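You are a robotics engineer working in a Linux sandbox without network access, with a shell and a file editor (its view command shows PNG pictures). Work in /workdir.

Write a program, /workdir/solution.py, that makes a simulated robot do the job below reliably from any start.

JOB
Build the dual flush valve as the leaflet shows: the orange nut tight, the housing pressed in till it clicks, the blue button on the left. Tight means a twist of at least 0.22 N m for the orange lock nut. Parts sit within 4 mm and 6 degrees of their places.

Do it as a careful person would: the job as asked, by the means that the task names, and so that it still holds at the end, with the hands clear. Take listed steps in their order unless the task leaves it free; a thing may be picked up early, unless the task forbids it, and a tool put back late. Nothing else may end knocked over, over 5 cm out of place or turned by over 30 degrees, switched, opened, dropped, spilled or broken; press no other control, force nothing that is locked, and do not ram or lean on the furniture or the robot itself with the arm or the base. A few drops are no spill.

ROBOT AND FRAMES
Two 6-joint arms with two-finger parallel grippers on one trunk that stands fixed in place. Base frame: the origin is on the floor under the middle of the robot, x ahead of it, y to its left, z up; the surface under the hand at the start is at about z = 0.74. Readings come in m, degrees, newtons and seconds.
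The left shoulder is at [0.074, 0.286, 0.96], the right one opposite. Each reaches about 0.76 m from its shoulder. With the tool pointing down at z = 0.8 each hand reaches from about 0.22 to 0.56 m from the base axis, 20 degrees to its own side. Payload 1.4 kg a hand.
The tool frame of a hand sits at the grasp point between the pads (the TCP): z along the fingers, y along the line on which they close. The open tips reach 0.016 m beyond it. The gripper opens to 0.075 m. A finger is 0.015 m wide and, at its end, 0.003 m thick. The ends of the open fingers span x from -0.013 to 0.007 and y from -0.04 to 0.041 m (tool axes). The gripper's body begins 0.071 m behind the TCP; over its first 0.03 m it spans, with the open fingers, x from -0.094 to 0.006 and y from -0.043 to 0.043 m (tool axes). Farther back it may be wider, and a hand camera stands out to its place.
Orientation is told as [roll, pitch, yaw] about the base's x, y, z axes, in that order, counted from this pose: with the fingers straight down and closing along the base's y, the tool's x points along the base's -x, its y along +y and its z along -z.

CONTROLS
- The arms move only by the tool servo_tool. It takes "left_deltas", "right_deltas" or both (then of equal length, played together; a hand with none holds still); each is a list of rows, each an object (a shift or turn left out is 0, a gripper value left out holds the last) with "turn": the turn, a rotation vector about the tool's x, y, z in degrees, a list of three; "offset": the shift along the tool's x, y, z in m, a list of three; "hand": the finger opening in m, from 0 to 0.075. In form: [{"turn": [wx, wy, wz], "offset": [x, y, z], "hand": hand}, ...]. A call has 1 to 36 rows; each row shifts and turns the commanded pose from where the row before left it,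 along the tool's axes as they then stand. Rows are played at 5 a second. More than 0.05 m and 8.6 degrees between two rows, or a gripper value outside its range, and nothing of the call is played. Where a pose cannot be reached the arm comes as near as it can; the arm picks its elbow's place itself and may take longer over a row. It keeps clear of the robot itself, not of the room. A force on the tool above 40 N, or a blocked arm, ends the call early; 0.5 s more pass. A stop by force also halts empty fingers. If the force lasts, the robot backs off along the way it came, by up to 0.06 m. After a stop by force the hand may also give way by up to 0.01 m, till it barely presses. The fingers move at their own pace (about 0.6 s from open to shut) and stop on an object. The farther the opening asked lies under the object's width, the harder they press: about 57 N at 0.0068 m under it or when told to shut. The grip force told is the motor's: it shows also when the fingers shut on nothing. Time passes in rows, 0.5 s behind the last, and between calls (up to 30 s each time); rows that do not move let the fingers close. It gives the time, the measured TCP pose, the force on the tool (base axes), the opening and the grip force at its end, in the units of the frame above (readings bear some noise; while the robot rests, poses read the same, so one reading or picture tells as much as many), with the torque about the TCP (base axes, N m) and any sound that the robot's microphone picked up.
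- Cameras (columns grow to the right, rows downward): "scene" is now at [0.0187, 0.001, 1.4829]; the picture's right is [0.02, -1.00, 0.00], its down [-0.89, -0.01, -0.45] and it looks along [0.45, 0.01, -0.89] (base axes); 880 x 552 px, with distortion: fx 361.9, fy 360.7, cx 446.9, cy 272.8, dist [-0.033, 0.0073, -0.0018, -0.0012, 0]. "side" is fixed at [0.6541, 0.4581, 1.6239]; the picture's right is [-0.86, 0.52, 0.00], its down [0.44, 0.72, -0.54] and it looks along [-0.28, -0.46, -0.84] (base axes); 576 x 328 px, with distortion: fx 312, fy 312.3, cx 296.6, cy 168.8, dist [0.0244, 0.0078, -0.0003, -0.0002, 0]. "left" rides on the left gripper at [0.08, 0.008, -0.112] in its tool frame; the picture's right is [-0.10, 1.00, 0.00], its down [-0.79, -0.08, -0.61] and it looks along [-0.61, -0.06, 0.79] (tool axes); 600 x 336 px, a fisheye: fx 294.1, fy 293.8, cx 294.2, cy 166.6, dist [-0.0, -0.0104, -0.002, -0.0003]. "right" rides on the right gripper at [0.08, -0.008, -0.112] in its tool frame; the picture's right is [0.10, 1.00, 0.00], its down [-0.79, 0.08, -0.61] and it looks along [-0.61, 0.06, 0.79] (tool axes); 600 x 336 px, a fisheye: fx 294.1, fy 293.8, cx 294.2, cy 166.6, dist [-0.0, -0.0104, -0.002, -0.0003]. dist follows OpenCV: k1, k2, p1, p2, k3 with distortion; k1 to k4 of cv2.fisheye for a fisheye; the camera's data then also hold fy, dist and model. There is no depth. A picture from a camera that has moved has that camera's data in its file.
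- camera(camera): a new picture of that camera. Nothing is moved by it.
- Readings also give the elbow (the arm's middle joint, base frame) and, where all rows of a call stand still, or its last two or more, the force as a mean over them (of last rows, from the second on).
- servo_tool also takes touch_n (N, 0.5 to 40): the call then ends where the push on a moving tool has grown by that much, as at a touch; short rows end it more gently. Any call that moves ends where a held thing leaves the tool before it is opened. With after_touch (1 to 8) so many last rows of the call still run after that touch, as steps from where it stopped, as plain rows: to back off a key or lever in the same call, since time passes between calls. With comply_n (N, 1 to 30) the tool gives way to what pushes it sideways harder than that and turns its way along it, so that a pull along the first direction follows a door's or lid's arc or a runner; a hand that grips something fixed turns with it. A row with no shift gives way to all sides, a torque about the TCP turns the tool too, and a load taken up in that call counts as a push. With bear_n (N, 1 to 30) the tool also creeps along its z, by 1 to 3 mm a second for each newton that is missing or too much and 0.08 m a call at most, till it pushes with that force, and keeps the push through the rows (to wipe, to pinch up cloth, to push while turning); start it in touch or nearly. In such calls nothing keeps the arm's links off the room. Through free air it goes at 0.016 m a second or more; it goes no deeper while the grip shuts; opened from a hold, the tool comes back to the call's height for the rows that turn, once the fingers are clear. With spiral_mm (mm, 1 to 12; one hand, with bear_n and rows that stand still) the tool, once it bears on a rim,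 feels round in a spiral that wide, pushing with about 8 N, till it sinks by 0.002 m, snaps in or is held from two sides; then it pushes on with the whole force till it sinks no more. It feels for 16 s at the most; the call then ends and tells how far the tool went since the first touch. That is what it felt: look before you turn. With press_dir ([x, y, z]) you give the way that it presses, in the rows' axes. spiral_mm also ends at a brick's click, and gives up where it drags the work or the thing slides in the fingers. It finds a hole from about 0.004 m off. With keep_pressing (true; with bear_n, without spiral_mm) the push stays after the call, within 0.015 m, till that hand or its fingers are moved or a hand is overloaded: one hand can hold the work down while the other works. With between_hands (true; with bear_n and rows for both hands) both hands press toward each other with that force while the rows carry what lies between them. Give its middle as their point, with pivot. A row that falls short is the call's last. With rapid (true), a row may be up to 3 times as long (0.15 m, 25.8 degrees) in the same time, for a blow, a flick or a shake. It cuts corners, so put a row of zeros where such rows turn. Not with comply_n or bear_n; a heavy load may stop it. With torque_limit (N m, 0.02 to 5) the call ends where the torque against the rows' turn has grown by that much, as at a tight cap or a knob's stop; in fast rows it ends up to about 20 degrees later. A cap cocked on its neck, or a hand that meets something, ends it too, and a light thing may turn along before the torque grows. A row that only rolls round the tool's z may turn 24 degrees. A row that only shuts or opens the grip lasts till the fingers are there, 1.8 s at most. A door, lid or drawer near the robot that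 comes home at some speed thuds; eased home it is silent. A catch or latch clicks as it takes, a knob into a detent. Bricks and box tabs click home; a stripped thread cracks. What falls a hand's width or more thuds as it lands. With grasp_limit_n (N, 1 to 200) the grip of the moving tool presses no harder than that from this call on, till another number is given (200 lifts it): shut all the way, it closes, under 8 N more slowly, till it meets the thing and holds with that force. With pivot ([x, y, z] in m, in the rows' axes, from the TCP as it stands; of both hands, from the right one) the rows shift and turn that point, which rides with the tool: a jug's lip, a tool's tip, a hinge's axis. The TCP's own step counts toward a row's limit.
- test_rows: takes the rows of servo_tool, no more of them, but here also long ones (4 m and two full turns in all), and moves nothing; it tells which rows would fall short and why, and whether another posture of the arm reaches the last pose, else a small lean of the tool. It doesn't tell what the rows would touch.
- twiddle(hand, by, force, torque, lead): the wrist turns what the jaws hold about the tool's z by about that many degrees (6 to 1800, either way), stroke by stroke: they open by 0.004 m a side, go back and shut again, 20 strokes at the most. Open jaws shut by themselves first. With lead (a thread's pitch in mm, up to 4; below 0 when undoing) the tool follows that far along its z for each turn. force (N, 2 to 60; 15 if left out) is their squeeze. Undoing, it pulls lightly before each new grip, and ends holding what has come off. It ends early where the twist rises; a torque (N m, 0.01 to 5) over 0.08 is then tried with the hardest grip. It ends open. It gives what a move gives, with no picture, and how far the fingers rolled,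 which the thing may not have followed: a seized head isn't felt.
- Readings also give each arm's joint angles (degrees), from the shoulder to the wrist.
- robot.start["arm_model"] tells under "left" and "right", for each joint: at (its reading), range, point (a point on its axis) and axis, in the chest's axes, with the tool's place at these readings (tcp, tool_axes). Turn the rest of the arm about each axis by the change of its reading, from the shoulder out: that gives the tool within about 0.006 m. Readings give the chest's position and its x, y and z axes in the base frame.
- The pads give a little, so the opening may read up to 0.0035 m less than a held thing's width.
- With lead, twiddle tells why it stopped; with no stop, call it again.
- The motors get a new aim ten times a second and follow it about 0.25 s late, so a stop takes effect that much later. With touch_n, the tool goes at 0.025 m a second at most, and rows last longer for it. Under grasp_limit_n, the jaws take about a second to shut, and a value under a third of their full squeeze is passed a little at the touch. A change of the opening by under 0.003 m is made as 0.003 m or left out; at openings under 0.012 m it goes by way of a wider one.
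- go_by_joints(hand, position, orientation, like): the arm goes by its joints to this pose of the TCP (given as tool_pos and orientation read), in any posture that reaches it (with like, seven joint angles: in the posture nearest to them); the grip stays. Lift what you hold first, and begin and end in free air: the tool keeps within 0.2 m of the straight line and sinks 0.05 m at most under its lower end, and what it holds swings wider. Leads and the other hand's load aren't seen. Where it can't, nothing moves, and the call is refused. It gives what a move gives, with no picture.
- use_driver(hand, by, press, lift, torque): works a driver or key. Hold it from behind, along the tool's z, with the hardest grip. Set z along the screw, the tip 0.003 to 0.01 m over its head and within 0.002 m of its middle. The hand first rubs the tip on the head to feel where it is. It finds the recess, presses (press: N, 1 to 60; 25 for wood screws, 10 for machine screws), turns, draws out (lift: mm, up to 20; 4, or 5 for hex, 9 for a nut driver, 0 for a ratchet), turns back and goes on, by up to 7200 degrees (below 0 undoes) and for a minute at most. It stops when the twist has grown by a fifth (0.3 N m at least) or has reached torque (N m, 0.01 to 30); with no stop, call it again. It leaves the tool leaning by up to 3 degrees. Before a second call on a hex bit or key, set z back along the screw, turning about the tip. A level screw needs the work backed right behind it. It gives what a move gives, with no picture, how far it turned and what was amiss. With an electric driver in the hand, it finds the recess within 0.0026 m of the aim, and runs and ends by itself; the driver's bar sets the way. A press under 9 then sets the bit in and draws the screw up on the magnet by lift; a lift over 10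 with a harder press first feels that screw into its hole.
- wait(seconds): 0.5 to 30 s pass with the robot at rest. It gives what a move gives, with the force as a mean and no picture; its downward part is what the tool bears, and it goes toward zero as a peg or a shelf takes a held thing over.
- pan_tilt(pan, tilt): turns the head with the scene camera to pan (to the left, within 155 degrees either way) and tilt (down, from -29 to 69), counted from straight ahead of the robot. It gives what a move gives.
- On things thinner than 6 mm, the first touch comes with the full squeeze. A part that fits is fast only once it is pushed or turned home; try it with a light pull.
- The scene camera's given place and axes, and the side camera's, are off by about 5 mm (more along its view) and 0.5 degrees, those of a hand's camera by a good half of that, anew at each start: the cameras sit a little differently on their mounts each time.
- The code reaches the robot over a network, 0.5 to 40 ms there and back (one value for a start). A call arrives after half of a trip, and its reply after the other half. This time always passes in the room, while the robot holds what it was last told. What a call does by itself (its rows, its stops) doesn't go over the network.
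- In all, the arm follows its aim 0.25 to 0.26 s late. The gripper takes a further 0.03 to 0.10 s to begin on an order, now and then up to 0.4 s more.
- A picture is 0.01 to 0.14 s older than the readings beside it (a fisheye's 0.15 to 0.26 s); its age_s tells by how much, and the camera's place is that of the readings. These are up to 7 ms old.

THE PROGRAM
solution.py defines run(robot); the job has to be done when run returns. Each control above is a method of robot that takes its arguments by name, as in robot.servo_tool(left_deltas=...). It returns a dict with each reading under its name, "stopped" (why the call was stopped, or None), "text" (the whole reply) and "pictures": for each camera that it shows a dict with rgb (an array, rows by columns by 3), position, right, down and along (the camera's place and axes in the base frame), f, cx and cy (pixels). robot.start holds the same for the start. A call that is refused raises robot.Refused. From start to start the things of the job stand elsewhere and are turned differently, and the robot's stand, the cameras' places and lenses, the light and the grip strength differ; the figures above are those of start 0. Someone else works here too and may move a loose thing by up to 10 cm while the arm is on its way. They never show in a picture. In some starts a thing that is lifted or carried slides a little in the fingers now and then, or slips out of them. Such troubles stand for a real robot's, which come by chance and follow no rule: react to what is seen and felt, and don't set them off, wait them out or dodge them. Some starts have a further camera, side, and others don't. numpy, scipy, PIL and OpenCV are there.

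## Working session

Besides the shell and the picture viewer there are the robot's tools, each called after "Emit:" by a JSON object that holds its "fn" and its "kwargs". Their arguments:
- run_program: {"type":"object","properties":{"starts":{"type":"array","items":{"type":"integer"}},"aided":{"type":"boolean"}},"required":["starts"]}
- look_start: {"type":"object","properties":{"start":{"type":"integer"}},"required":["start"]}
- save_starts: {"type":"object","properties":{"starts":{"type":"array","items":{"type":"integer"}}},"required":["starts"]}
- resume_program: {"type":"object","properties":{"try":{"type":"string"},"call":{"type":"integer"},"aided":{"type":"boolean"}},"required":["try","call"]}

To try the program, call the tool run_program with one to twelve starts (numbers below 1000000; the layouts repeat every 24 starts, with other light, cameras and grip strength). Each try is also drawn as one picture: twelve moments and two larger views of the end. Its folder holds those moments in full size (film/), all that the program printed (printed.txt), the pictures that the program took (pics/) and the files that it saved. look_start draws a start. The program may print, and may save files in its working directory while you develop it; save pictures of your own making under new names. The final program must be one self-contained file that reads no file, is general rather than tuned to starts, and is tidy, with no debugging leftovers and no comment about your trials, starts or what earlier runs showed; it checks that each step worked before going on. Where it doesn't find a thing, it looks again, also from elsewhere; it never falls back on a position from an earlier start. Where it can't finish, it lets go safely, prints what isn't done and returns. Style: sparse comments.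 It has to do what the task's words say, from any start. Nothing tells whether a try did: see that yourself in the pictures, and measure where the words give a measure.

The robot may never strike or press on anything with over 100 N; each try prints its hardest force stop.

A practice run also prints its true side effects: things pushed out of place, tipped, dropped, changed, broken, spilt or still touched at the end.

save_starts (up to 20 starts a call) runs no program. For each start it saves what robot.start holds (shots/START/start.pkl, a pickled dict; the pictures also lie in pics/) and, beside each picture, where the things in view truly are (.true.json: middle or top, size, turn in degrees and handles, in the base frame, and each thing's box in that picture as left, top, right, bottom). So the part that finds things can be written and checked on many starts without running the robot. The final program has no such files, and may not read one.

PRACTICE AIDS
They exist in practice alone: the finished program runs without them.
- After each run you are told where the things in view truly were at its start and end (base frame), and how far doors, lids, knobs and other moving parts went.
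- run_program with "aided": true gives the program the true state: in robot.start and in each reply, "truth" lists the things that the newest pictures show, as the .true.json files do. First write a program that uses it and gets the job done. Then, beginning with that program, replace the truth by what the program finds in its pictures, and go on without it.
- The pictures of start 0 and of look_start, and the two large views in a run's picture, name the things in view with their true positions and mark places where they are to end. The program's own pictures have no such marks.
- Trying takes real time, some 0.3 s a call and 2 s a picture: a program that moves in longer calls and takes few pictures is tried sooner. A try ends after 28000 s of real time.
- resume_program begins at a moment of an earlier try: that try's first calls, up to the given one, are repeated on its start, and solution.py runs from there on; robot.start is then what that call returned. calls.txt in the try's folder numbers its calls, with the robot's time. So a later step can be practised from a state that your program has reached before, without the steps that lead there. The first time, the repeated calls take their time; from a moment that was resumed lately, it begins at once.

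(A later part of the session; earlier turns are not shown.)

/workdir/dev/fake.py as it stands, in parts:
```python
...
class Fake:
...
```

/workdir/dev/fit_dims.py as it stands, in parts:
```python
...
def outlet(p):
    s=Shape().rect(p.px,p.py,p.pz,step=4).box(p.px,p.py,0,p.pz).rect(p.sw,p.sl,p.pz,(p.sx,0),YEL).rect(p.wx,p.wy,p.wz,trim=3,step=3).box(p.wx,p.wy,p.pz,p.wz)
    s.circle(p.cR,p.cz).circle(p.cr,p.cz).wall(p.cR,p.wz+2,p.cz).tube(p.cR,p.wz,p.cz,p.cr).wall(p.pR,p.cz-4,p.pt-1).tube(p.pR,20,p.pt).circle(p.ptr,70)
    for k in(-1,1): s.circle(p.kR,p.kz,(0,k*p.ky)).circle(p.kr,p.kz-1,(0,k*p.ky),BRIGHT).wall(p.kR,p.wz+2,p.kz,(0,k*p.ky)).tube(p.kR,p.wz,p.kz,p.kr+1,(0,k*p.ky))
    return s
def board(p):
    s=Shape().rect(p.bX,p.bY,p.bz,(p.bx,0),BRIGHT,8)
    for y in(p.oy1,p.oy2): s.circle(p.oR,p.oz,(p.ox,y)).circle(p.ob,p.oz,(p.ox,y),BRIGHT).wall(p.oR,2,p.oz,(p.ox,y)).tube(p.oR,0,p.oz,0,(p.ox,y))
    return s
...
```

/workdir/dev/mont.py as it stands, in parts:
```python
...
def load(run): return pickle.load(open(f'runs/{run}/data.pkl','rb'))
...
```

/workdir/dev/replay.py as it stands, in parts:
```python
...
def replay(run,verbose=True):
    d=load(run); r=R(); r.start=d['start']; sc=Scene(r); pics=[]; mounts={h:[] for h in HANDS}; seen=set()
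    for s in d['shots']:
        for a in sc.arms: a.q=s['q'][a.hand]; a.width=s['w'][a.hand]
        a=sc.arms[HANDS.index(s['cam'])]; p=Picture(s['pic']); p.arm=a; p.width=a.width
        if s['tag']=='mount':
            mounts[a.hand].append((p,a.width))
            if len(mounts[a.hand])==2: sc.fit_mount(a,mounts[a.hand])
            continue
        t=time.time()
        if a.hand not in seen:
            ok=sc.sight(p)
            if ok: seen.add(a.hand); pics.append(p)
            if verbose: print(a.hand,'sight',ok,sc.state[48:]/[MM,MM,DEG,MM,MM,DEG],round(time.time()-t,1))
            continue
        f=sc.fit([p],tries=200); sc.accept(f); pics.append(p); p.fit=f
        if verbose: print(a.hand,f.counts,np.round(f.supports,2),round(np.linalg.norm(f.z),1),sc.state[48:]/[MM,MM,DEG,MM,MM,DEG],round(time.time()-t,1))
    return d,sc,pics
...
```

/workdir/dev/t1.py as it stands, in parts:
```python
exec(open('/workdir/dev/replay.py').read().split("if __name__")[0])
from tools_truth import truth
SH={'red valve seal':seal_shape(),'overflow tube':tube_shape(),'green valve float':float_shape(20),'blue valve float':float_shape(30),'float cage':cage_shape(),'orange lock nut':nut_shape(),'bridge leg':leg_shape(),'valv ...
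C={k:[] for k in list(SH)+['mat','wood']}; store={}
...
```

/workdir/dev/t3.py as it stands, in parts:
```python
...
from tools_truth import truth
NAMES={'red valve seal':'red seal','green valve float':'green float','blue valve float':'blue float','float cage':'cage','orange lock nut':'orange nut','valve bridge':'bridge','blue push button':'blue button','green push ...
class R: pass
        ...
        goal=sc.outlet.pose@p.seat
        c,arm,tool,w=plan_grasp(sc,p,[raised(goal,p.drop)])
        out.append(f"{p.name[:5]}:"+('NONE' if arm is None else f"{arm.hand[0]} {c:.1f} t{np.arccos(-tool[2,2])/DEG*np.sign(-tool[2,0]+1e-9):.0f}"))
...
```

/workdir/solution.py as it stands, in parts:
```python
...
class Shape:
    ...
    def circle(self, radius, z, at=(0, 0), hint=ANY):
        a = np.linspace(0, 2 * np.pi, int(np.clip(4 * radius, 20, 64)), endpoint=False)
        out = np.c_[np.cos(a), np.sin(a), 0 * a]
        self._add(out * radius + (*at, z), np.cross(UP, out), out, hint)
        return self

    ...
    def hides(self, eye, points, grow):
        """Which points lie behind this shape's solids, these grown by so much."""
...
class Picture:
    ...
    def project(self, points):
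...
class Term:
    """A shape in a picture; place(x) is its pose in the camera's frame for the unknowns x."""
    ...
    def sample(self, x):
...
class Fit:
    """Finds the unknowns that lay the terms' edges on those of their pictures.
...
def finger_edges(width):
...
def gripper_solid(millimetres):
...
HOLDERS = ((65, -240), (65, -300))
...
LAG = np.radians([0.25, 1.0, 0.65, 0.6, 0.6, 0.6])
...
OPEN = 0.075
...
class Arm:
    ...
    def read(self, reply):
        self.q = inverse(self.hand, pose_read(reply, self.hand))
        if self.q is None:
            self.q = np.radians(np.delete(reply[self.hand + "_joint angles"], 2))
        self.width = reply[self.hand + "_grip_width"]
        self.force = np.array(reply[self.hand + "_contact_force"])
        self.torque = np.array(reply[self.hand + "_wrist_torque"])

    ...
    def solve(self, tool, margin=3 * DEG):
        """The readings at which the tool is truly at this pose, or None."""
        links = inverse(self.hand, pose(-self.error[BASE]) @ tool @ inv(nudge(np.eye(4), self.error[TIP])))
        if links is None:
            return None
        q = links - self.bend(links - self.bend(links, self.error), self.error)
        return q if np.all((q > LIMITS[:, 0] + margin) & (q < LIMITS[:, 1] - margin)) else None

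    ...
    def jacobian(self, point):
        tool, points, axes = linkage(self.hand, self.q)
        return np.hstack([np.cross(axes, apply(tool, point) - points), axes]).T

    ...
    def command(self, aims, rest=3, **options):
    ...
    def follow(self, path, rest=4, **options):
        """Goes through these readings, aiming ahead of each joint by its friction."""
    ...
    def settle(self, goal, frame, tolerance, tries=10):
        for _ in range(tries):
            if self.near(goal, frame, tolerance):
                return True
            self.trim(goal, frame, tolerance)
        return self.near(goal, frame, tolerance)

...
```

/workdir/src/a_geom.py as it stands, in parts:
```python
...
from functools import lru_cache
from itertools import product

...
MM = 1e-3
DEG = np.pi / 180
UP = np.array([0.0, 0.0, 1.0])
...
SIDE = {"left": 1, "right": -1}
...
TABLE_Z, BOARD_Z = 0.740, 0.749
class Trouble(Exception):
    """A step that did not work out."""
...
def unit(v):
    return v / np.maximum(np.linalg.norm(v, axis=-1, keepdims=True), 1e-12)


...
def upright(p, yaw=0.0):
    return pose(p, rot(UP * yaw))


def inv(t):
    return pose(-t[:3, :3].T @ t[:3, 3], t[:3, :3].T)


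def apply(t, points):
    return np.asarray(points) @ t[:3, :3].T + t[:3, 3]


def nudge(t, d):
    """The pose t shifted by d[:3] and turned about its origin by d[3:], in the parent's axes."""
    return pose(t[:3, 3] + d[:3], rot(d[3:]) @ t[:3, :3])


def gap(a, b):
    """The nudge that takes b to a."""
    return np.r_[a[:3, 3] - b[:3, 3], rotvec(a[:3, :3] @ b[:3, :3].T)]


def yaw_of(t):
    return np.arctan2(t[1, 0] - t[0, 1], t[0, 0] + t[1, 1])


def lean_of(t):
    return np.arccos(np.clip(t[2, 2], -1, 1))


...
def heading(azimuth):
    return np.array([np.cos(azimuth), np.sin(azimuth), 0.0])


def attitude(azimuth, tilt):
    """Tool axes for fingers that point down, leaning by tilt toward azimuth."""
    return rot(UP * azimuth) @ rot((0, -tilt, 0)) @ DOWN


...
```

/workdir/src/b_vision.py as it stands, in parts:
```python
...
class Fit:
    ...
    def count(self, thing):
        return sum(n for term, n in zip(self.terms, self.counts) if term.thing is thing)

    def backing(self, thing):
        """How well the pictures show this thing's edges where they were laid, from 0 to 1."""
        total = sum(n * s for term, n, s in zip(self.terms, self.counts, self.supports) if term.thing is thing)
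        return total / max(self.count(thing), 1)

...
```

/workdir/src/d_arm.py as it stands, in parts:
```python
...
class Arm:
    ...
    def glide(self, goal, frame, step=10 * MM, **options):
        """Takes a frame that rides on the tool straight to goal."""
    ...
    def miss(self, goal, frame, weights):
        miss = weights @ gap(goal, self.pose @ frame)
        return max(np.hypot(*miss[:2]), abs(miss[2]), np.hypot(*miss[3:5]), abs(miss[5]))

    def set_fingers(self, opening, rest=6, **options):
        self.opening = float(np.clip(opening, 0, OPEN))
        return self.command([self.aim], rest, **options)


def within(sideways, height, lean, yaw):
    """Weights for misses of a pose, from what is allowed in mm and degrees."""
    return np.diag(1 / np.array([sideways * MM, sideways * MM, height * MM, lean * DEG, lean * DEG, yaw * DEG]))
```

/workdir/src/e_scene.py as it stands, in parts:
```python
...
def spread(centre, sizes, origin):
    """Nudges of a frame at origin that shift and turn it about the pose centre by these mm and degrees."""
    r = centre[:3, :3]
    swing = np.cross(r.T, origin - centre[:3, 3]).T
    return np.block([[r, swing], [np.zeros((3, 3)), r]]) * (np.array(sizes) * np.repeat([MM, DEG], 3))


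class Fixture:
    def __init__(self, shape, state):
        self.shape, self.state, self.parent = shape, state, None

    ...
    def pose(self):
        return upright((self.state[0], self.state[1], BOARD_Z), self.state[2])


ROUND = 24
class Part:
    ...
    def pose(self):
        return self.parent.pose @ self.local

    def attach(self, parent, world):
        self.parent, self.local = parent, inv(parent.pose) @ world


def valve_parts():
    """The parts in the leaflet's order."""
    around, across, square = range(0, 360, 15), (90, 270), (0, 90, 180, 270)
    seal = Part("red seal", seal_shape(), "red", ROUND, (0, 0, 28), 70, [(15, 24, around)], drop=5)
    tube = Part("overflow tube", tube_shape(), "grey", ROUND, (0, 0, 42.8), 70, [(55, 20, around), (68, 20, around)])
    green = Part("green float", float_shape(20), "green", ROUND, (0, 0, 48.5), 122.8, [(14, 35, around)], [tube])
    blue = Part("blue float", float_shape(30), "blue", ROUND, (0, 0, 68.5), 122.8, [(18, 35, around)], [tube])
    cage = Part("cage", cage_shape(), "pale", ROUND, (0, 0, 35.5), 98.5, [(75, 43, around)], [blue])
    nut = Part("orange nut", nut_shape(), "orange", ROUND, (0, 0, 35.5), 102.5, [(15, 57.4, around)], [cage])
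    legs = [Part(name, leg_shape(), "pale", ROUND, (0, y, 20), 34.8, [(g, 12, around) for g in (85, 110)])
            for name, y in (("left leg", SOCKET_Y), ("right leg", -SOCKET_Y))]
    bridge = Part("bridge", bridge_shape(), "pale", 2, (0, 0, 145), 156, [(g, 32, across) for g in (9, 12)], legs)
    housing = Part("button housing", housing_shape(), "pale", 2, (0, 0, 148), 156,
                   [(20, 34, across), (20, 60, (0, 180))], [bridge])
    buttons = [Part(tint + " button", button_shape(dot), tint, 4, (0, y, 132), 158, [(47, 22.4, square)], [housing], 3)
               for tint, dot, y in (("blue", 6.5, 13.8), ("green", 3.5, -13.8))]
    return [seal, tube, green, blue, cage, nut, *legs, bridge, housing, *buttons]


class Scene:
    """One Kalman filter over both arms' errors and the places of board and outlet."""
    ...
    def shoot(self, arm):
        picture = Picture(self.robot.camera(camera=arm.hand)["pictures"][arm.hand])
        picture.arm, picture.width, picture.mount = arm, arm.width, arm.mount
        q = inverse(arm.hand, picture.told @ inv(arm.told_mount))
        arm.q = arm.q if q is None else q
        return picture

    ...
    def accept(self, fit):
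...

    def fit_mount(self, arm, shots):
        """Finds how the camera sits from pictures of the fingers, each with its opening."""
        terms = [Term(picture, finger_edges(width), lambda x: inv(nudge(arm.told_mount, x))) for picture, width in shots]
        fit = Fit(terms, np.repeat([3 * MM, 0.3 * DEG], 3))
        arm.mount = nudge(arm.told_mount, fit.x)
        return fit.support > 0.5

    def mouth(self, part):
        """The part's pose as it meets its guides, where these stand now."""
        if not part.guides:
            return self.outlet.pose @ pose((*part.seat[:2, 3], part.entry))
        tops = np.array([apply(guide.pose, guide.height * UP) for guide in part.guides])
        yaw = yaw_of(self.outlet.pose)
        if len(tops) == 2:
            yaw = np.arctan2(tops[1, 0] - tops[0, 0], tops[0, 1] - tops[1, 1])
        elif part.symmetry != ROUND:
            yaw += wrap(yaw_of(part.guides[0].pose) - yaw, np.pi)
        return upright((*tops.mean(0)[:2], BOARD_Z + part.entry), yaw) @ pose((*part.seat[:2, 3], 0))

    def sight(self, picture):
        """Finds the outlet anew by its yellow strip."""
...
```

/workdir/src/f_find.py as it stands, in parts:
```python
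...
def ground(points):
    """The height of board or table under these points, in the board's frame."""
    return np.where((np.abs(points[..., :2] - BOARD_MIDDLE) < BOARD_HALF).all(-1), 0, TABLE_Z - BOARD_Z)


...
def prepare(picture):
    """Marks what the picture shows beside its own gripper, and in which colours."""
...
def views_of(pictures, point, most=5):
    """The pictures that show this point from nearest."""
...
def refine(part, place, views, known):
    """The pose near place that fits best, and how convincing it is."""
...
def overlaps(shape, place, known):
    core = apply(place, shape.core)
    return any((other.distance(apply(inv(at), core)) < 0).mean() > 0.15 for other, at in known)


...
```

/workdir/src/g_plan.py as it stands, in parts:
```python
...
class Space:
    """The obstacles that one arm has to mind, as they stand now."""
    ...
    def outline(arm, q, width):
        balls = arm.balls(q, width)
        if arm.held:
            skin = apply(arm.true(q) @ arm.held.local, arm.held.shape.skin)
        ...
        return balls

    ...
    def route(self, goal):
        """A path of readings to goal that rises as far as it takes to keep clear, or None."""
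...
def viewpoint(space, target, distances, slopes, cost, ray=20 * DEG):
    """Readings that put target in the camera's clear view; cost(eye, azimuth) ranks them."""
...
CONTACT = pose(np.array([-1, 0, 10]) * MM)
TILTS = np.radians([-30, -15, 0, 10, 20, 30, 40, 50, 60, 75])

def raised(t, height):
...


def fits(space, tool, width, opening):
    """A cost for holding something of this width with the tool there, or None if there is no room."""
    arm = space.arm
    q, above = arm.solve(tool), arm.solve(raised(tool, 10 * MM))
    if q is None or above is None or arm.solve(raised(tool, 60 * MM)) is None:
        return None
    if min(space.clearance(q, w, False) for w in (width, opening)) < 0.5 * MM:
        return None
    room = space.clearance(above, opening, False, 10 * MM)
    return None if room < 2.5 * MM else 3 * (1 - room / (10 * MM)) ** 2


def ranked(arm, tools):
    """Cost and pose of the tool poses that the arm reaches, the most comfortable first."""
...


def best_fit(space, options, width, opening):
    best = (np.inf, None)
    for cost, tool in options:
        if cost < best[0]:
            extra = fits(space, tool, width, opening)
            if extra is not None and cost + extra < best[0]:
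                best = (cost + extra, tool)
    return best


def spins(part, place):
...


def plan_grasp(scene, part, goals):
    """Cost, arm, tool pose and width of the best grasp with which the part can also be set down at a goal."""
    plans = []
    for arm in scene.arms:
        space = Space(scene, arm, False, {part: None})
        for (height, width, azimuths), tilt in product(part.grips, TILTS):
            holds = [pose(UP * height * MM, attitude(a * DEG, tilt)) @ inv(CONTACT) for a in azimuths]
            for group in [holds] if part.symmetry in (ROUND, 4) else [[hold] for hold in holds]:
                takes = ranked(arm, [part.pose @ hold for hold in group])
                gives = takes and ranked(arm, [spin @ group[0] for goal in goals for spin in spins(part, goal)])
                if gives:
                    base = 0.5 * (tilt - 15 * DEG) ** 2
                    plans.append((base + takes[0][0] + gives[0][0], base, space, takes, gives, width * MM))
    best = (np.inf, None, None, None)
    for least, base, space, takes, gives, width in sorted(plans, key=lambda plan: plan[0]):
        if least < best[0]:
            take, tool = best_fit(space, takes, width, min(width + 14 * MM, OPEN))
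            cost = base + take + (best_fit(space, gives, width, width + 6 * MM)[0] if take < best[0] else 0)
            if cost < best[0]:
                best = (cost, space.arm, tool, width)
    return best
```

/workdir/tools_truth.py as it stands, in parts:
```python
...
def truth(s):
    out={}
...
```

```bash
cd /workdir && python - <<'E'
s=open('/workdir/src/g_plan.py').read()
s=s.replace('''def fits(space, tool, width, opening):''','''def fits(space, tool, width, opening, lift):''')
s=s.replace("arm.solve(raised(tool, 60 * MM)) is None","arm.solve(raised(tool, lift)) is None")
s=s.replace("def best_fit(space, options, width, opening):","def best_fit(space, options, *sizes):").replace("extra = fits(space, tool, width, opening)","extra = fits(space, tool, *sizes)")
s=s.replace("def plan_grasp(scene, part, goals):","def plan_grasp(scene, part, goals, lift):")
s=s.replace('''            take, tool = best_fit(space, takes, width, min(width + 14 * MM, OPEN))
            cost = base + take + (best_fit(space, gives, width, width + 6 * MM)[0] if take < best[0] else 0)
''','''            take, tool = best_fit(space, takes, width, min(width + TAKE_GAP, OPEN), 60 * MM)
            cost = base + take + (best_fit(space, gives, width, width + GIVE_GAP, lift)[0] if take < best[0] else 0)
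''')
s=s.replace("TILTS = np","TAKE_GAP, GIVE_GAP = 14 * MM, 6 * MM\nTILTS = np")
open('/workdir/src/g_plan.py','w').write(s)
s=open('/workdir/dev/t3.py').read().replace("[raised(goal,p.drop)])","[raised(goal,p.drop)],p.entry+.04-p.seat[2,3])"); open('/workdir/dev/t3.py','w').write(s)
E
cat > src/h_eyes.py <<'E'
# ---------------------------------------------------------------- looking around

# Where each arm looks, from the outlet and toward its own side, and from which azimuth.
SURVEY = (((0, 0), -45), ((-0.14, 0.22), 0), ((-0.02, 0.25), 15), ((0.1, 0.22), 0), ((-0.1, 0.36), 0), ((-0.02, 0.12), -75))
STANDING = [(0, 0, 0)]
FALLEN = [(0, 90, 0), (0, 180, 0), (90, 0, 0)]
SURE = 0.3


class Eyes:
    """Moves the arms through free space and keeps the scene up to date."""

    def __init__(self, robot):
        self.scene = Scene(robot)
        self.arms, self.parts = self.scene.arms, self.scene.parts
        self.lost = set(self.arms)

    def go(self, arm, q):
        path = Space(self.scene, arm).route(q)
        if path is None:
            self.park(arm.other)
            path = Space(self.scene, arm).route(q)
        if path is None:
            raise Trouble("no free way for the %s arm" % arm.hand)
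        arm.follow(path)

    def park(self, arm):
        home = arm.solve(pose((0.30, 0.36 * SIDE[arm.hand], 1.02), attitude(0, 45 * DEG)))
        path = Space(self.scene, arm).route(home) if np.abs(home - arm.q).max() > 5 * DEG else None
        if path is not None:
            arm.follow(path)

    def calibrate(self):
        for arm in self.arms + self.arms:
            self.park(arm)
        for arm in self.arms:
            shots = []
            for opening in (0.04, OPEN):
                arm.set_fingers(opening)
                shots.append(self.scene.shoot(arm))
            self.scene.fit_mount(arm, shots)

    def look(self, arms, free=None):
        """Takes in new pictures; gives them and those of the free parts that are not where they were thought to be."""
        scene, free = self.scene, free or {}
        pictures = [scene.shoot(arm) for arm in arms]
        for picture in pictures:
            if picture.arm in self.lost and scene.sight(picture):
                self.lost.remove(picture.arm)
        pictures = [picture for picture in pictures if picture.arm not in self.lost]
        if not pictures:
            return [], list(free)
        fit = scene.fit(pictures, free)
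        missing = [part for part in free if fit.backing(part) < 0.2 or fit.count(part) < 20]
        if missing:
            fit = scene.fit(pictures, {part: free[part] for part in free if part not in missing})
        scene.accept(fit)
        return [prepare(picture) for picture in pictures], missing

    def view(self, arm, target, azimuth, distances=(0.36, 0.4)):
        def cost(eye, way):
            return 4 * (way - azimuth) ** 2 + 3 * np.linalg.norm(eye - target) + 4 * abs(np.linalg.norm((eye - target)[:2]) - 0.2)

        arm.opening = OPEN
        space = Space(self.scene, arm)
        for q in islice(viewpoint(space, target, distances, (15, 25, 35, 45), cost), 6):
            path = space.route(q)
            if path is not None:
                arm.follow(path)
                return self.look([arm])[0]
        return []

    def survey(self):
        pictures = []
        for arm in self.arms:
            side = SIDE[arm.hand]
            self.park(arm.other)
            for (x, y), azimuth in SURVEY:
                pictures += self.view(arm, apply(self.scene.board.pose, (x, y * side, 0)), azimuth * side * DEG)
        self.park(self.arms[1])
        if self.lost:
            raise Trouble("the outlet was not found")
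        return pictures

    def known(self):
        """Shapes and places, in the board's frame, of the things that stand somewhere."""
        back = inv(self.scene.board.pose)
        things = [self.scene.board, self.scene.outlet] + [p for p in self.parts if p.parent and p.parent not in self.arms]
        return [(thing.shape, back @ thing.pose) for thing in things]

    def identify(self, pictures):
        """Looks for each part whose place is not known."""
        for part in sorted(self.parts, key=lambda part: (part.tint in ("pale", "grey"), -part.height)):
            if part.parent:
                continue
            known, found = self.known(), (0.0, None)
            for at in HOLDERS if "leg" in part.name else ():
                place = pose(np.r_[at, 0] * MM)
                if found[0] < SURE and not overlaps(part.shape, place, known):
                    found = refine(part, place, views_of(pictures, apply(place, part.shape.middle)), known)
            for rests in (STANDING, FALLEN[:2 if part.symmetry == ROUND else 3]):
                if found[0] < SURE:
                    found = max(found, search(part, pictures, known, rests), key=lambda result: result[0])
            if found[0] > 0.15:
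                part.parent, part.local = self.scene.board, level(part.shape, found[1])

    def locate(self, part):
        for _ in range(3):
            if not part.parent:
                self.identify(self.survey())
        if not part.parent:
            raise Trouble("the %s was not found" % part.name)


def level(shape, place):
    """The place made exactly upright and put on the ground, if it nearly is so."""
    if lean_of(place) > 5.5 * DEG:
        return place
    return upright((*place[:2, 3], ground(apply(place, shape.middle))), yaw_of(place))


def lying_spread(part):
    level = lean_of(part.local) < 0.1 * DEG
    sizes = (4, 4, 0.5, 0, 0, 4) if level else (4, 4, 2, 3, 3, 3)
    return spread(upright(apply(part.pose, part.shape.middle)), sizes, part.pose[:3, 3])


def held_spread(part):
    return spread(part.parent.pose @ CONTACT, (2, 0.5, 2, 1.5, 4, 1.5), part.pose[:3, 3])


def seated_spread(part):
    return spread(part.pose, (0.5, 0.5, 0.5, 0.7, 0.7, 1), part.pose[:3, 3])
E
cat > src/i_job.py <<'E'
# ---------------------------------------------------------------- the job

GRIP_N = 18
HOVER = 40 * MM
HERE = np.eye(4)


class Job(Eyes):
    def pick(self, part, arm, tool, width):
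        hold = inv(part.pose) @ tool
        self.park(arm.other)
        arm.opening = min(width + TAKE_GAP, OPEN)
        top = apply(part.pose, part.shape.skin)[:, 2].max() - (tool @ CONTACT)[2, 3]
        lift = next(h for h in np.array([110, 85, 60]) * MM if arm.solve(raised(tool, h)) is not None)
        self.go(arm, arm.solve(raised(tool, lift)))
        weights = within(1.2, 1.0, 2.5, 8 if part.symmetry == ROUND else 2.5)
        for height in (min(top + 18 * MM, 50 * MM), 0, None):
            if self.look([arm], {part: lying_spread(part)})[1]:
                arm.glide(raised(tool, lift), HERE)
                part.parent = None
                raise Trouble("the %s is not where it was" % part.name)
            tool = steady(part, hold, tool)
            if height is not None:
                arm.glide(raised(tool, height + (0 if height else 1.5 * MM)), HERE)
        arm.settle(tool @ CONTACT, CONTACT, weights)
        arm.set_fingers(0, 8, grasp_limit_n=GRIP_N)
        if not width - 5 * MM < arm.width < width + 3 * MM:
            arm.set_fingers(width + TAKE_GAP)
            arm.glide(raised(tool, lift), HERE)
            raise Trouble("the fingers missed the %s" % part.name)
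        arm.held, part.parent, part.local = part, arm, inv(arm.pose) @ part.pose
        part.local[1, 3] -= (part.local @ pose((hold @ CONTACT)[:3, 3]))[1, 3]
        arm.glide(raised(tool, lift), HERE)
        self.watch(part, [arm])

    def watch(self, part, arms):
        """Looks at a held part and its guides."""
        arm = part.parent
        free = {part: held_spread(part)}
        if len(arms) > 1:
            free.update({guide: seated_spread(guide) for guide in part.guides})
        if arm.width < 5 * MM or part in self.look(arms, free)[1]:
            arm.held = part.parent = None
            raise Trouble("the %s is not in the fingers" % part.name)

    def observe(self, arm, part, tools, mouth):
        """Brings the other hand's camera to where it sees the part meet its guides."""
        scene, observer = self.scene, arm.other
        rim = part.shape.skin[part.shape.skin[:, 2] < 12 * MM]
        points = apply(mouth, np.vstack([rim, rim - 14 * MM * UP]))
        tool = mouth @ inv(part.local)
        screens = [(gripper_solid(round(arm.width / MM)), inv(tool))]
        screens += [(p.shape, inv(p.pose)) for p in self.parts if p.parent and p is not part and p not in part.guides]
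        own = unit((mouth[:3, 3] - (tool @ arm.mount)[:3, 3])[:2])

        def cost(eye, azimuth):
            hidden = np.any([s.hides(apply(t, eye), apply(t, points), MM) for s, t in screens], axis=0).mean()
            ray = mouth[:3, 3] - eye
            return 3 * hidden + 3 * (heading(azimuth)[:2] @ own) ** 2 + 8 * np.linalg.norm(ray) + 2 * (unit(ray)[2] + 0.5) ** 2

        observer.opening = OPEN
        around, space = Space(scene, observer), Space(scene, observer)
        around.rival = np.vstack([Space.outline(arm, arm.solve(t, 0), OPEN) for t in tools])
        for q in islice(viewpoint(around, mouth[:3, 3], (0.21, 0.25, 0.3), (45, 55, 65, 75), cost), 8):
            path = space.route(q)
            if path is not None:
                return observer.follow(path)
        raise Trouble("the other hand cannot watch")

    def present(self, part):
        """Carries the held part over its guides, and gives the turn of it that suits the arm."""
        arm, mouth = part.parent, self.scene.mouth(part)
        depth = part.entry - part.seat[2, 3] - part.drop
        options = ranked(arm, [spin @ inv(part.local) for spin in spins(part, raised(mouth, -depth))])
        tool = best_fit(Space(self.scene, arm, False), options, arm.width, arm.width + GIVE_GAP + 2 * MM, depth + HOVER)[1]
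        if tool is None:
            raise Trouble("the %s cannot be set in as it is held" % part.name)
        spin = inv(raised(mouth, -depth)) @ tool @ part.local
        over = raised(tool, depth + HOVER)
        self.observe(arm, part, [tool, raised(tool, depth), over], mouth @ spin)
        self.go(arm, arm.solve(over))
        return spin

    def align(self, part, spin):
        """Brings the part just over its guides, on the line along which the shoulder alone will lower it."""
        arm = part.parent
        weights = within(0.45, 2.0, 1.5, 20 if part.symmetry == ROUND else 0.6)
        for looks in range(9):
            self.watch(part, self.arms)
            down = arm.jacobian(part.local[:3, 3])[:3, 1]
            weights[:2, 2] = -down[:2] / down[2] * weights[0, 0]
            goal = pose(down / down[2] * 4 * MM) @ self.scene.mouth(part) @ spin
            above = part.pose[2, 3] - goal[2, 3]
            if arm.miss(goal, part.local, weights) < 1 + 0.1 * looks:
                break
            if above > 6 * MM:
                arm.glide(raised(goal, 1 * MM if above < 25 * MM else 14 * MM), part.local)
            if above < 25 * MM:
                arm.settle(goal, part.local, weights)

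    def plunge(self, part, depth):
        arm = part.parent
        sink = (part.pose[2, 3] - BOARD_Z - part.entry + depth) / -arm.jacobian(part.local[:3, 3])[2, 1]
        aims = np.tile(arm.aim, (4, 1))
        aims[:, 1] = arm.q[1] + LAG[1] + np.linspace(0, sink, 4)
        arm.command(aims)

    def lower(self, part, spin, height):
        """Slides the part down its guides to this height; gives how far above it the part came to rest."""
        arm, stalls = part.parent, 0
        while stalls < 2:
            before = part.pose[2, 3] - BOARD_Z
            if before < height + 1 * MM:
                break
            arm.glide(raised(self.scene.mouth(part), max(before - 12 * MM, height - 2 * MM) - part.entry) @ spin, part.local, 5 * MM, rest=2)
            stalls = stalls + 1 if before - (part.pose[2, 3] - BOARD_Z) < 1.5 * MM else 0
        return part.pose[2, 3] - BOARD_Z - height

    def insert(self, part):
        arm, spin = part.parent, self.present(part)
        for _ in range(5):
            self.align(part, spin)
            self.plunge(part, 4 * MM)
            self.lower(part, spin, part.seat[2, 3] + part.drop)
            self.watch(part, self.arms)
            if part.pose[2, 3] - BOARD_Z < part.entry - 5 * MM:
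                return
            arm.glide(raised(self.scene.mouth(part), 12 * MM) @ spin, part.local)
        raise Trouble("the %s does not go in" % part.name)

    def release(self, part):
        arm = part.parent
        seated = upright((*part.pose[:2, 3], BOARD_Z + part.seat[2, 3]), yaw_of(part.pose))
        tool = arm.pose
        arm.set_fingers(arm.width + GIVE_GAP + 2 * MM)
        arm.held = None
        part.attach(self.scene.outlet, seated)
        arm.glide(raised(tool, min(part.entry - part.seat[2, 3] + HOVER, 100 * MM)), HERE)
        self.look(self.arms, {part: spread(part.pose, (1, 1, 4, 2, 2, 2), part.pose[:3, 3])})

    def install(self, part):
        self.locate(part)
        goal = raised(self.scene.outlet.pose @ part.seat, part.drop)
        _, arm, tool, width = plan_grasp(self.scene, part, [goal], part.entry - part.seat[2, 3] + HOVER)
        if arm is None:
            raise Trouble("no grasp")
        self.pick(part, arm, tool, width)
        self.insert(part)
        self.release(part)


def steady(part, hold, tool):
    """The tool's pose for this hold on the part, leaving out any turn of a round part about its axis."""
    if part.symmetry != ROUND:
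        return part.pose @ hold
    return part.pose @ upright((0, 0, 0), yaw_of(inv(part.pose) @ tool @ inv(hold))) @ hold


def run(robot):
    job = Job(robot)
    job.calibrate()
    for part in job.parts:
        job.install(part)
E
sed -i 's/from itertools import product/from itertools import islice, product/' src/a_geom.py
python - <<'E'
s=open('/workdir/src/e_scene.py').read()
a=s.index('    def fit_mount('); b=s.index('    def mouth(')
s=s[:a]+'''    def fit_mount(self, arm, pictures):
        """Finds how the camera sits from pictures of the fingers."""
        terms = [Term(picture, finger_edges(picture.width), lambda x: inv(nudge(arm.told_mount, x))) for picture in pictures]
        fit = Fit(terms, np.repeat([3 * MM, 0.3 * DEG], 3))
        arm.mount = nudge(arm.told_mount, fit.x)
        return fit.support > 0.5

'''+s[b:]
open('/workdir/src/e_scene.py','w').write(s)
s=open('/workdir/dev/replay.py').read().replace("mounts[a.hand].append((p,a.width))","mounts[a.hand].append(p)"); open('/workdir/dev/replay.py','w').write(s)
E
cat > dev/debug.py <<'E'
import pickle as _pk, time as _time, traceback as _tb, os as _os, base64 as _b64
np.set_printoptions(precision=2,suppress=True,linewidth=220)
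_LOG=[]; _REC=[]; _S={'n':0,'job':None,'truth':{},'depth':0,'clock':0}
_TN={'red valve seal':'red seal','green valve float':'green float','blue valve float':'blue float','float cage':'cage','orange lock nut':'orange nut','valve bridge':'bridge','blue push button':'blue button','green push button':'green button','bridge leg':'leg','flush valve outlet':'outlet'}
def log(*a):
    with open('log.txt','a') as f: f.write('%4d %4.0fs '%(_S['n'],_S['clock'])+' '.join(str(x) for x in a)+'\n')
def _mm(v): return np.asarray(v)/np.array([MM]*3+[DEG]*3)[:len(v)]
class _Proxy:
    def __init__(s,r): s._r=r; s.start=r.start; s.Refused=r.Refused
    def __getattr__(s,k):
        f=getattr(s._r,k)
        def g(**kw):
            r=f(**kw); _S['n']+=1; _S['clock']=r.get('clock',_S['clock']); t=r.get('text','')
            extra=[l for l in t.split('\n') if l and not l.startswith(('clock','left_','right_','chest','head pan'))]
            if k!='camera' and (r.get('stopped') or extra): log('REPLY',r.get('stopped'),' / '.join(extra)[:400])
            if k=='camera' and r.get('truth'): _S['truth']=r['truth']
            return r
        return g
def _wrap(cls,name,after=None,before=None):
    f=getattr(cls,name)
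    def g(self,*a,**k):
        if before: before(self,*a,**k)
        r=f(self,*a,**k)
        if after: after(self,r,*a,**k)
        return r
    setattr(cls,name,g)
def _rel(p):
    t=inv(_S['job'].scene.outlet.pose)@p.pose
    return np.r_[t[:3,3]/MM,t[:2,2]/DEG,yaw_of(t)/DEG].round(1)
def _true(p):
    T=_S['truth']; o=[t for t in T if 'outlet' in t['name']]
    c=[t for t in T if _TN.get(t['name'],t['name']) in p.name]
    if not o or not c: return ''
    e=apply(inv(_S['job'].scene.outlet.pose)@p.pose,p.shape.middle)/MM
    v=[((np.array(t['centre'])-(*o[0]['centre'][:2],BOARD_Z))/MM,t) for t in c]; v,t=min(v,key=lambda x:np.linalg.norm(x[0]-e))
    return 'true mid %s tilt %s yaw %s err %s'%(v.round(0),t['tilt'],t['yaw'],(e-v).round(1))
def _overlay(fit):
    ims=[]
    for pic in dict.fromkeys(t.picture for t in fit.terms):
        ts=[t for t in fit.terms if t.picture is pic]; sc=3
        im=cv2.resize((255*(np.asarray(pic.data['rgb'])/255.)**.7).astype(np.uint8),None,fx=sc,fy=sc,interpolation=cv2.INTER_CUBIC)
        for k,t in enumerate(ts):
            if t.sample(fit.x):
                for u,v in t.pixels[::2]: cv2.circle(im,(int(((u+.5)*sc-.5)*16),int(((v+.5)*sc-.5)*16)),10,[(0,255,255),(255,0,255),(255,255,0),(0,255,0)][k%4],-1,cv2.LINE_AA,4)
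        t=ts[min(2,len(ts)-1)]; u,v=pic.project(apply(t.place(fit.x),t.shape.middle)); w,h=240,200
        u=int(np.clip(u-w/2,0,600-w))*sc; v=int(np.clip(v-h/2,0,336-h))*sc
        ims.append(im[v:v+h*sc,u:u+w*sc][::-1,::-1])
    cv2.imwrite('o%04d.jpg'%_S['n'],np.hstack(ims)[...,::-1])
def _fit(self,fit,pictures,free=None,**k):
    free=free or {}
    log('  fit',''.join(p.arm.hand[0] for p in pictures),' '.join('%s %d/%.2f'%(getattr(t,'name',n)[:9],fit.count(t),fit.backing(t)) for t,n in zip([self.board,self.outlet,*free],'BO'+'x'*12)),'z %.1f'%np.linalg.norm(fit.z[:18]),'zp %.1f'%np.linalg.norm(fit.z[18:]))
    if free: _overlay(fit)
def _acc(self,r,fit):
    for t in fit.poses:
        if isinstance(t,Part): log('      ',t.name,_rel(t),_true(t))
    _REC.append(('fit',_S['n'],[(t.picture.data if _KEEP else None,t.picture.arm.hand,t.picture.arm.q.copy(),t.picture.width) for t in fit.terms if t.thing is self.board],_state(_S['job'])))
_KEEP=False
_wrap(Scene,'fit',_fit); _wrap(Scene,'accept',_acc)
_wrap(Scene,'fit_mount',lambda s,r,a,p:log('mount',a.hand,r,_mm(gap(a.mount,a.told_mount))))
def _cmd(a,r,*x,**k):
    _REC.append(('cmd',_S['n'],a.hand,a.aim.copy(),a.q.copy(),a.force,a.torque,a.width))
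_wrap(Arm,'command',_cmd)
_wrap(Arm,'glide',lambda a,r,goal,frame,*x,**k:log('  glide',a.hand,'miss',_mm(gap(a.pose@frame,goal)).round(1),_rel(a.held) if a.held else '','F',a.force))
_wrap(Arm,'settle',lambda a,r,goal,frame,w,*x,**k:log('  settle',_S['n']-_S['n0'],'%.1f'%a.miss(goal,frame,w),_mm(gap(a.pose@frame,goal)).round(1)),lambda *a,**k:_S.update(n0=_S['n']))
_wrap(Arm,'set_fingers',lambda a,r,o,*x,**k:log('  fingers',a.hand,round(o/MM,1),'->',round(a.width/MM,1),r[a.hand+'_grasp_force']))
def _ident(j,r,p):
    for p in j.parts: log('   ',p.name,_rel(p) if p.parent else None)
_wrap(Eyes,'identify',_ident)
_search=search
def search(part,pictures,known,rests,*a,**k):
    t=_time.time(); r=_search(part,pictures,known,rests,*a,**k); log('  search',part.name,len(rests),'%.2f'%r[0],None if r[1] is None else (r[1][:3,3]/MM).round(0),'%.0fs'%(_time.time()-t)); return r
def _show(x):
    if isinstance(x,Part): return x.name
    if isinstance(x,Arm): return x.hand
    if isinstance(x,float): return '%.4f'%x
    if isinstance(x,np.ndarray) and x.shape==(4,4): return '[%s az %.0f t %.0f]'%(x[:3,3].round(3),np.arctan2(-x[0,1],x[1,1])/DEG,np.arctan2(-x[2,0],-x[2,2])/DEG)
    return ''
for _n,_f in list(vars(Job).items()):
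    if callable(_f) and _n not in('watch','__init__'): _wrap(Job,_n,None,lambda j,*a,_n=_n,**k:log(_n.upper(),*map(_show,a)))
_wrap(Job,'plunge',lambda j,r,p,*a:log('  plunged',_rel(p),'F',p.parent.force))
_wrap(Job,'align',lambda j,r,p,s,*a:log('  aligned',_mm(gap(p.pose,j.scene.mouth(p)@s)).round(1)))
def _state(j):
    sc=j.scene; all_=sc.anchors
    return dict(state=sc.state.copy(),cov=sc.cov.copy(),arms=[dict(mount=a.mount,told_mount=a.told_mount,aim=a.aim,ordered=a.ordered,opening=a.opening,q_seen=a.q_seen,q=a.q,width=a.width) for a in sc.arms],
        parts=[(all_.index(p.parent) if p.parent else None,None if p.local is None else p.local.copy()) for p in sc.parts],n=_S['n'],extra={k:v for k,v in vars(j).items() if isinstance(v,(bool,int,float,str))})
def _restore(j,d):
    sc=j.scene; sc.state[:]=d['state']; sc.cov=d['cov']; j.lost=set(); _S['n']=d['n']; vars(j).update(d.get('extra',{}))
    for a,x in zip(sc.arms,d['arms']): vars(a).update(x)
    for p,(i,l) in zip(sc.parts,d['parts']):
        p.parent,p.local=(None if i is None else sc.anchors[i]),l
        if i in(0,1): sc.arms[i].held=p
def _check(j,*a,**k): _pk.dump(_state(j),open('ck%04d.pkl'%_S['n'],'wb')); log('CHECKPOINT')
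for _n in('install','insert','release'): _wrap(Job,_n,None,_check)
_init=Eyes.__init__
def _init2(self,robot): _init(self,robot); _S['job']=self
Eyes.__init__=_init2
_Tinit=Trouble.__init__
Trouble.__init__=lambda s,*a:(log('TROUBLE',*a),_Tinit(s,*a))[1]
_run=run; _CK=None; _main=None
def run(robot):
    robot=_Proxy(robot); t=_time.time()
    try:
        if _CK:
            job=Job(robot); _restore(job,_pk.loads(_b64.b64decode(_CK))); _main(job)
        elif _main: _main(Job(robot))
        else: _run(robot)
    except Exception:
        log(_tb.format_exc()); print(_tb.format_exc()[-400:])
    log('END real %.0fs'%(_time.time()-t)); _pk.dump(_REC,open('rec.pkl','wb'))
E
cat > dev/build.py <<'E'
import sys,glob,base64
parts=[open(f).read().rstrip('\n') for f in sorted(glob.glob('/workdir/src/[a-z]_*.py'))]
for f in sys.argv[1:]:
    parts.append('_CK=%r'%base64.b64encode(open(f,'rb').read()).decode() if f.endswith('.pkl') else open(f).read().rstrip('\n'))
open('/workdir/solution.py','w').write('\n\n\n'.join(parts)+'\n')
E
cat > dev/m1.py <<'E'
def _main(job):
    job.calibrate()
    for part in job.parts[:5]: job.install(part)
E
python dev/build.py dev/debug.py dev/m1.py && mkdir -p /tmp/dry && cd /tmp/dry && rm -f log.txt && python - <<'E'
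import sys,pickle; sys.path+=['/workdir','/workdir/dev']
import solution as S
from fake import Fake
from tools_truth import truth
import numpy as np
st=pickle.load(open('/workdir/shots/9/start.pkl','rb'))
import os
cwd=os.getcwd(); os.chdir('/workdir'); T=truth(9); os.chdir(cwd)
r=Fake(vars(S),st)
o=r.reply
def reply():
    x=o()
    for h in S.HANDS:
        x[h+'_grasp_force']=0
        if r.w[h]==0: x[h+'_grip_width']=W[0]
    return x
r.reply=reply; W=[0]
S.LAG[:]=1e-6
def ident(self,p):
    sc=self.scene; P={p.name:p for p in sc.parts}
    for t in T:
        p=P.get(S._TN.get(t['name'],t['name']))
        if p: p.attach(sc.board,S.upright((*t['centre'][:2],.749),(t['yaw']+90)*S.DEG))
    for p,h in zip(sc.parts[6:8],S.HOLDERS): p.attach(sc.board,sc.board.pose@S.pose((h[0]*S.MM,h[1]*S.MM,0)))
def look(self,arms,free=None):
    self.lost=set(); self.scene.state[48:]=[.41,-.07,0]*2; return [],[]
S.Eyes.identify=ident; S.Eyes.look=look
pk=S.Job.pick
def pick(self,part,arm,tool,width): W[0]=width; return pk(self,part,arm,tool,width)
S.Job.pick=pick
S.Scene.fit_mount=lambda *a:True
S._main=None
S.run(r)
E
grep -v "glide\|CHECK\|fingers" log.txt | head -70; tail -5 log.txt
```

```text
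t(part)
                             ~~~~~~~~~~~~^^^^^^
  File "/workdir/solution.py", line 1589, in g
    r=f(self,*a,**k)
  File "/workdir/solution.py", line 1482, in present
    self.go(arm, arm.solve(over))
    ~~~~~~~^^^^^^^^^^^^^^^^^^^^^^
  File "/workdir/solution.py", line 1290, in go
    raise Trouble("no free way for the %s arm" % arm.hand)
solution.Trouble: no free way for the right arm

  10    0s INSTALL red seal
  24    0s PICK red seal right [[ 0.31 -0.1   0.77] az 41 t 20] 0.0240
  28    0s   settle 1 0.1 [ 0.1  0.  -0.  -0.   0.   0. ]
  30    0s INSERT red seal
  30    0s PRESENT red seal
  30    0s OBSERVE right red seal  [[ 0.41 -0.07  0.82] az 60 t 180]
  32    0s ALIGN red seal [[ 0. -0. -0.] az 60 t 180]
  34    0s   settle 0 0.8 [-0.1  0.   1.  -0.  -0.  -0. ]
  34    0s   aligned [ 1.   0.7  5.  -0.  -0.  -0. ]
  34    0s PLUNGE red seal 0.0040
  35    0s   plunged [-1.5 -1.  66.1  1.1  0.7 60. ] F [0 0 0]
  35    0s LOWER red seal [[ 0. -0. -0.] az 60 t 180] 0.0330
  38    0s RELEASE red seal
  40    0s INSTALL overflow tube
  40    0s PICK overflow tube right [[ 0.26 -0.18  0.81] az 32 t 10] 0.0200
  45    0s   settle 1 0.1 [-0.1 -0.  -0.1 -0.1  0.2 -0. ]
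  47    0s INSERT overflow tube
  47    0s PRESENT overflow tube
  47    0s OBSERVE right overflow tube  [[ 0.41 -0.07  0.82] az 30 t -180]
  49    0s ALIGN overflow tube [[ 0. -0.  0.] az 30 t -180]
  51    0s   settle 0 0.6 [0. 0. 1. 0. 0. 0.]
  51    0s   aligned [1.  0.7 5.  0.  0.  0. ]
  51    0s PLUNGE overflow tube 0.0040
  52    0s   plunged [-1.7 -1.1 66.   1.1  0.7 30. ] F [0 0 0]
  52    0s LOWER overflow tube [[ 0. -0.  0.] az 30 t -180] 0.0428
  54    0s RELEASE overflow tube
  56    0s INSTALL green float
  56    0s PICK green float right [[0.27 0.12 0.77] az 63 t 20] 0.0350
  61    0s   settle 1 0.0 [-0. -0.  0. -0.  0.  0.]
  63    0s INSERT green float
  63    0s PRESENT green float
  63    0s OBSERVE right green float  [[ 0.41 -0.07  0.87] az -45 t 180]
  65    0s ALIGN green float [[ 0.  0. -0.] az -45 t 180]
  67    0s   settle 0 0.5 [-0. -0.  1.  0.  0.  0.]
  67    0s   aligned [0.6 0.4 5.  0.  0.  0. ]
  67    0s PLUNGE green float 0.0040
  68    0s   plunged [ -1.   -0.7 118.9   1.1   0.7 -45. ] F [0 0 0]
  68    0s LOWER green float [[ 0.  0. -0.] az -45 t 180] 0.0485
  74    0s RELEASE green float
  76    0s INSTALL blue float
  76    0s PICK blue float left [[0.29 0.07 0.78] az -40 t 20] 0.0350
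  81    0s   settle 1 0.1 [-0.   0.  -0.   0.1  0.1 -0. ]
  83    0s INSERT blue float
  83    0s PRESENT blue float
  83    0s OBSERVE left blue float  [[ 0.41 -0.07  0.87] az -15 t -180]
  85    0s ALIGN blue float [[0. 0. 0.] az -15 t -180]
  87    0s   settle 0 0.5 [-0.  0.  1. -0.  0. -0.]
  87    0s   aligned [ 0.4 -0.4  5.  -0.   0.  -0. ]
  87    0s PLUNGE blue float 0.0040
  88    0s   plunged [ -0.7   0.8 118.9   0.7  -0.8 -15. ] F [0 0 0]
  88    0s LOWER blue float [[0. 0. 0.] az -15 t -180] 0.0685
  93    0s RELEASE blue float
  95    0s INSTALL cage
  95    0s PICK cage left [[0.38 0.26 0.83] az -13 t 20] 0.0430
 100    0s   settle 1 0.1 [-0.1 -0.  -0.1  0.   0.2  0. ]
 102    0s INSERT cage
 102    0s PRESENT cage
 102    0s OBSERVE left cage  [[ 0.41 -0.07  0.85] az -60 t -180]
 104    0s ALIGN cage [[-0. -0.  0.] az -60 t -180]
 106    0s   settle 0 0.5 [-0. -0.  1.  0.  0. -0.]
 106    0s   aligned [ 0.5 -0.6  5.   0.   0.  -0. ]
 106    0s PLUNGE cage 0.0040
 107    0s   plunged [ -0.8   0.9  94.4   0.7  -0.8 -60. ] F [0 0 0]
 107    0s LOWER cage [[-0. -0.  0.] az -60 t -180] 0.0355
 112    0s RELEASE cage
 114    0s INSTALL orange nut
 114    0s PICK orange nut left [[0.47 0.24 0.77] az -11 t 20] 0.0574
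 119    0s   settle 1 0.1 [-0.1  0.  -0.1  0.   0.1 -0. ]
 121    0s INSERT orange nut
 121    0s PRESENT orange nut
  File "/workdir/solution.py", line 1290, in go
    raise Trouble("no free way for the %s arm" % arm.hand)
solution.Trouble: no free way for the right arm

 144    0s END real 7s
```

Emit:
{"fn": "run_program", "kwargs": {"starts": [9], "aided": true}}

```text
start 9: the program ran to its end; ended at 140 s after 46 calls; force stops 0; side effects: none; picture: runs/010_start9/film.png
truly, at the start (base frame, m): red valve seal middle [0.316, -0.092, 0.756], turned -19.0 degrees; overflow tube middle [0.261, -0.18, 0.789], turned -58.0 degrees; green valve float middle [0.267, 0.128, 0.759], turned -102.0 degrees; blue valve float middle [0.294, 0.067, 0.764], turned -100.0 degrees; float cage middle [0.381, 0.256, 0.79], turned -118.0 degrees; bridge leg middle [0.475, -0.31, 0.817], turned -90.0 degrees; bridge leg middle [0.475, -0.37, 0.817], turned -90.0 degrees; valve bridge middle [0.418, -0.265, 0.754], turned 81.0 degrees; blue push button middle [0.528, -0.131, 0.773], turned 94.0 degrees; green push button middle [0.528, -0.201, 0.773], turned 147.0 degrees; orange lock nut middle [0.479, 0.236, 0.758], turned 139.0 degrees; button housing middle [0.395, -0.383, 0.761], turned -13.0 degrees; flush valve outlet middle [0.41, -0.07, 0.784], turned -90.0 degrees; black work board middle [0.39, -0.07, 0.757], turned -90.0 degrees; valve leaflet middle [0.666, 0.021, 0.873], turned -87.0 degrees
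truly, at the end (base frame, m): red valve seal middle [0.316, -0.092, 0.756], turned -23.0 degrees; overflow tube middle [0.261, -0.18, 0.789], turned -58.0 degrees; green valve float middle [0.267, 0.128, 0.759], turned -102.0 degrees; blue valve float middle [0.294, 0.067, 0.764], turned -100.0 degrees; float cage middle [0.381, 0.256, 0.79], turned -118.0 degrees; bridge leg middle [0.475, -0.31, 0.817], turned -90.0 degrees; bridge leg middle [0.475, -0.37, 0.817], turned -90.0 degrees; valve bridge middle [0.418, -0.265, 0.754], turned 81.0 degrees; blue push button middle [0.528, -0.131, 0.773], turned 94.0 degrees; green push button middle [0.528, -0.201, 0.773], turned 147.0 degrees; orange lock nut middle [0.479, 0.236, 0.758], turned 139.0 degrees; button housing middle [0.395, -0.383, 0.761], turned -13.0 degrees; flush valve outlet middle [0.41, -0.07, 0.784], turned -90.0 degrees; black work board middle [0.39, -0.07, 0.757], turned -90.0 degrees; valve leaflet middle [0.666, 0.021, 0.873], turned -87.0 degrees
f,*a,**k)
  File "solution.py", line 1589, in g
    r=f(self,*a,**k)
  File "solution.py", line 1548, in install
    self.pick(part, arm, tool, width)
    ~~~~~~~~~^^^^^^^^^^^^^^^^^^^^^^^^
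  File "solution.py", line 1589, in g
    r=f(self,*a,**k)
  File "solution.py", line 1431, in pick
    raise Trouble("the fingers missed the %s" % part.name)
<run_path>.Trouble: the fingers missed the red seal
```

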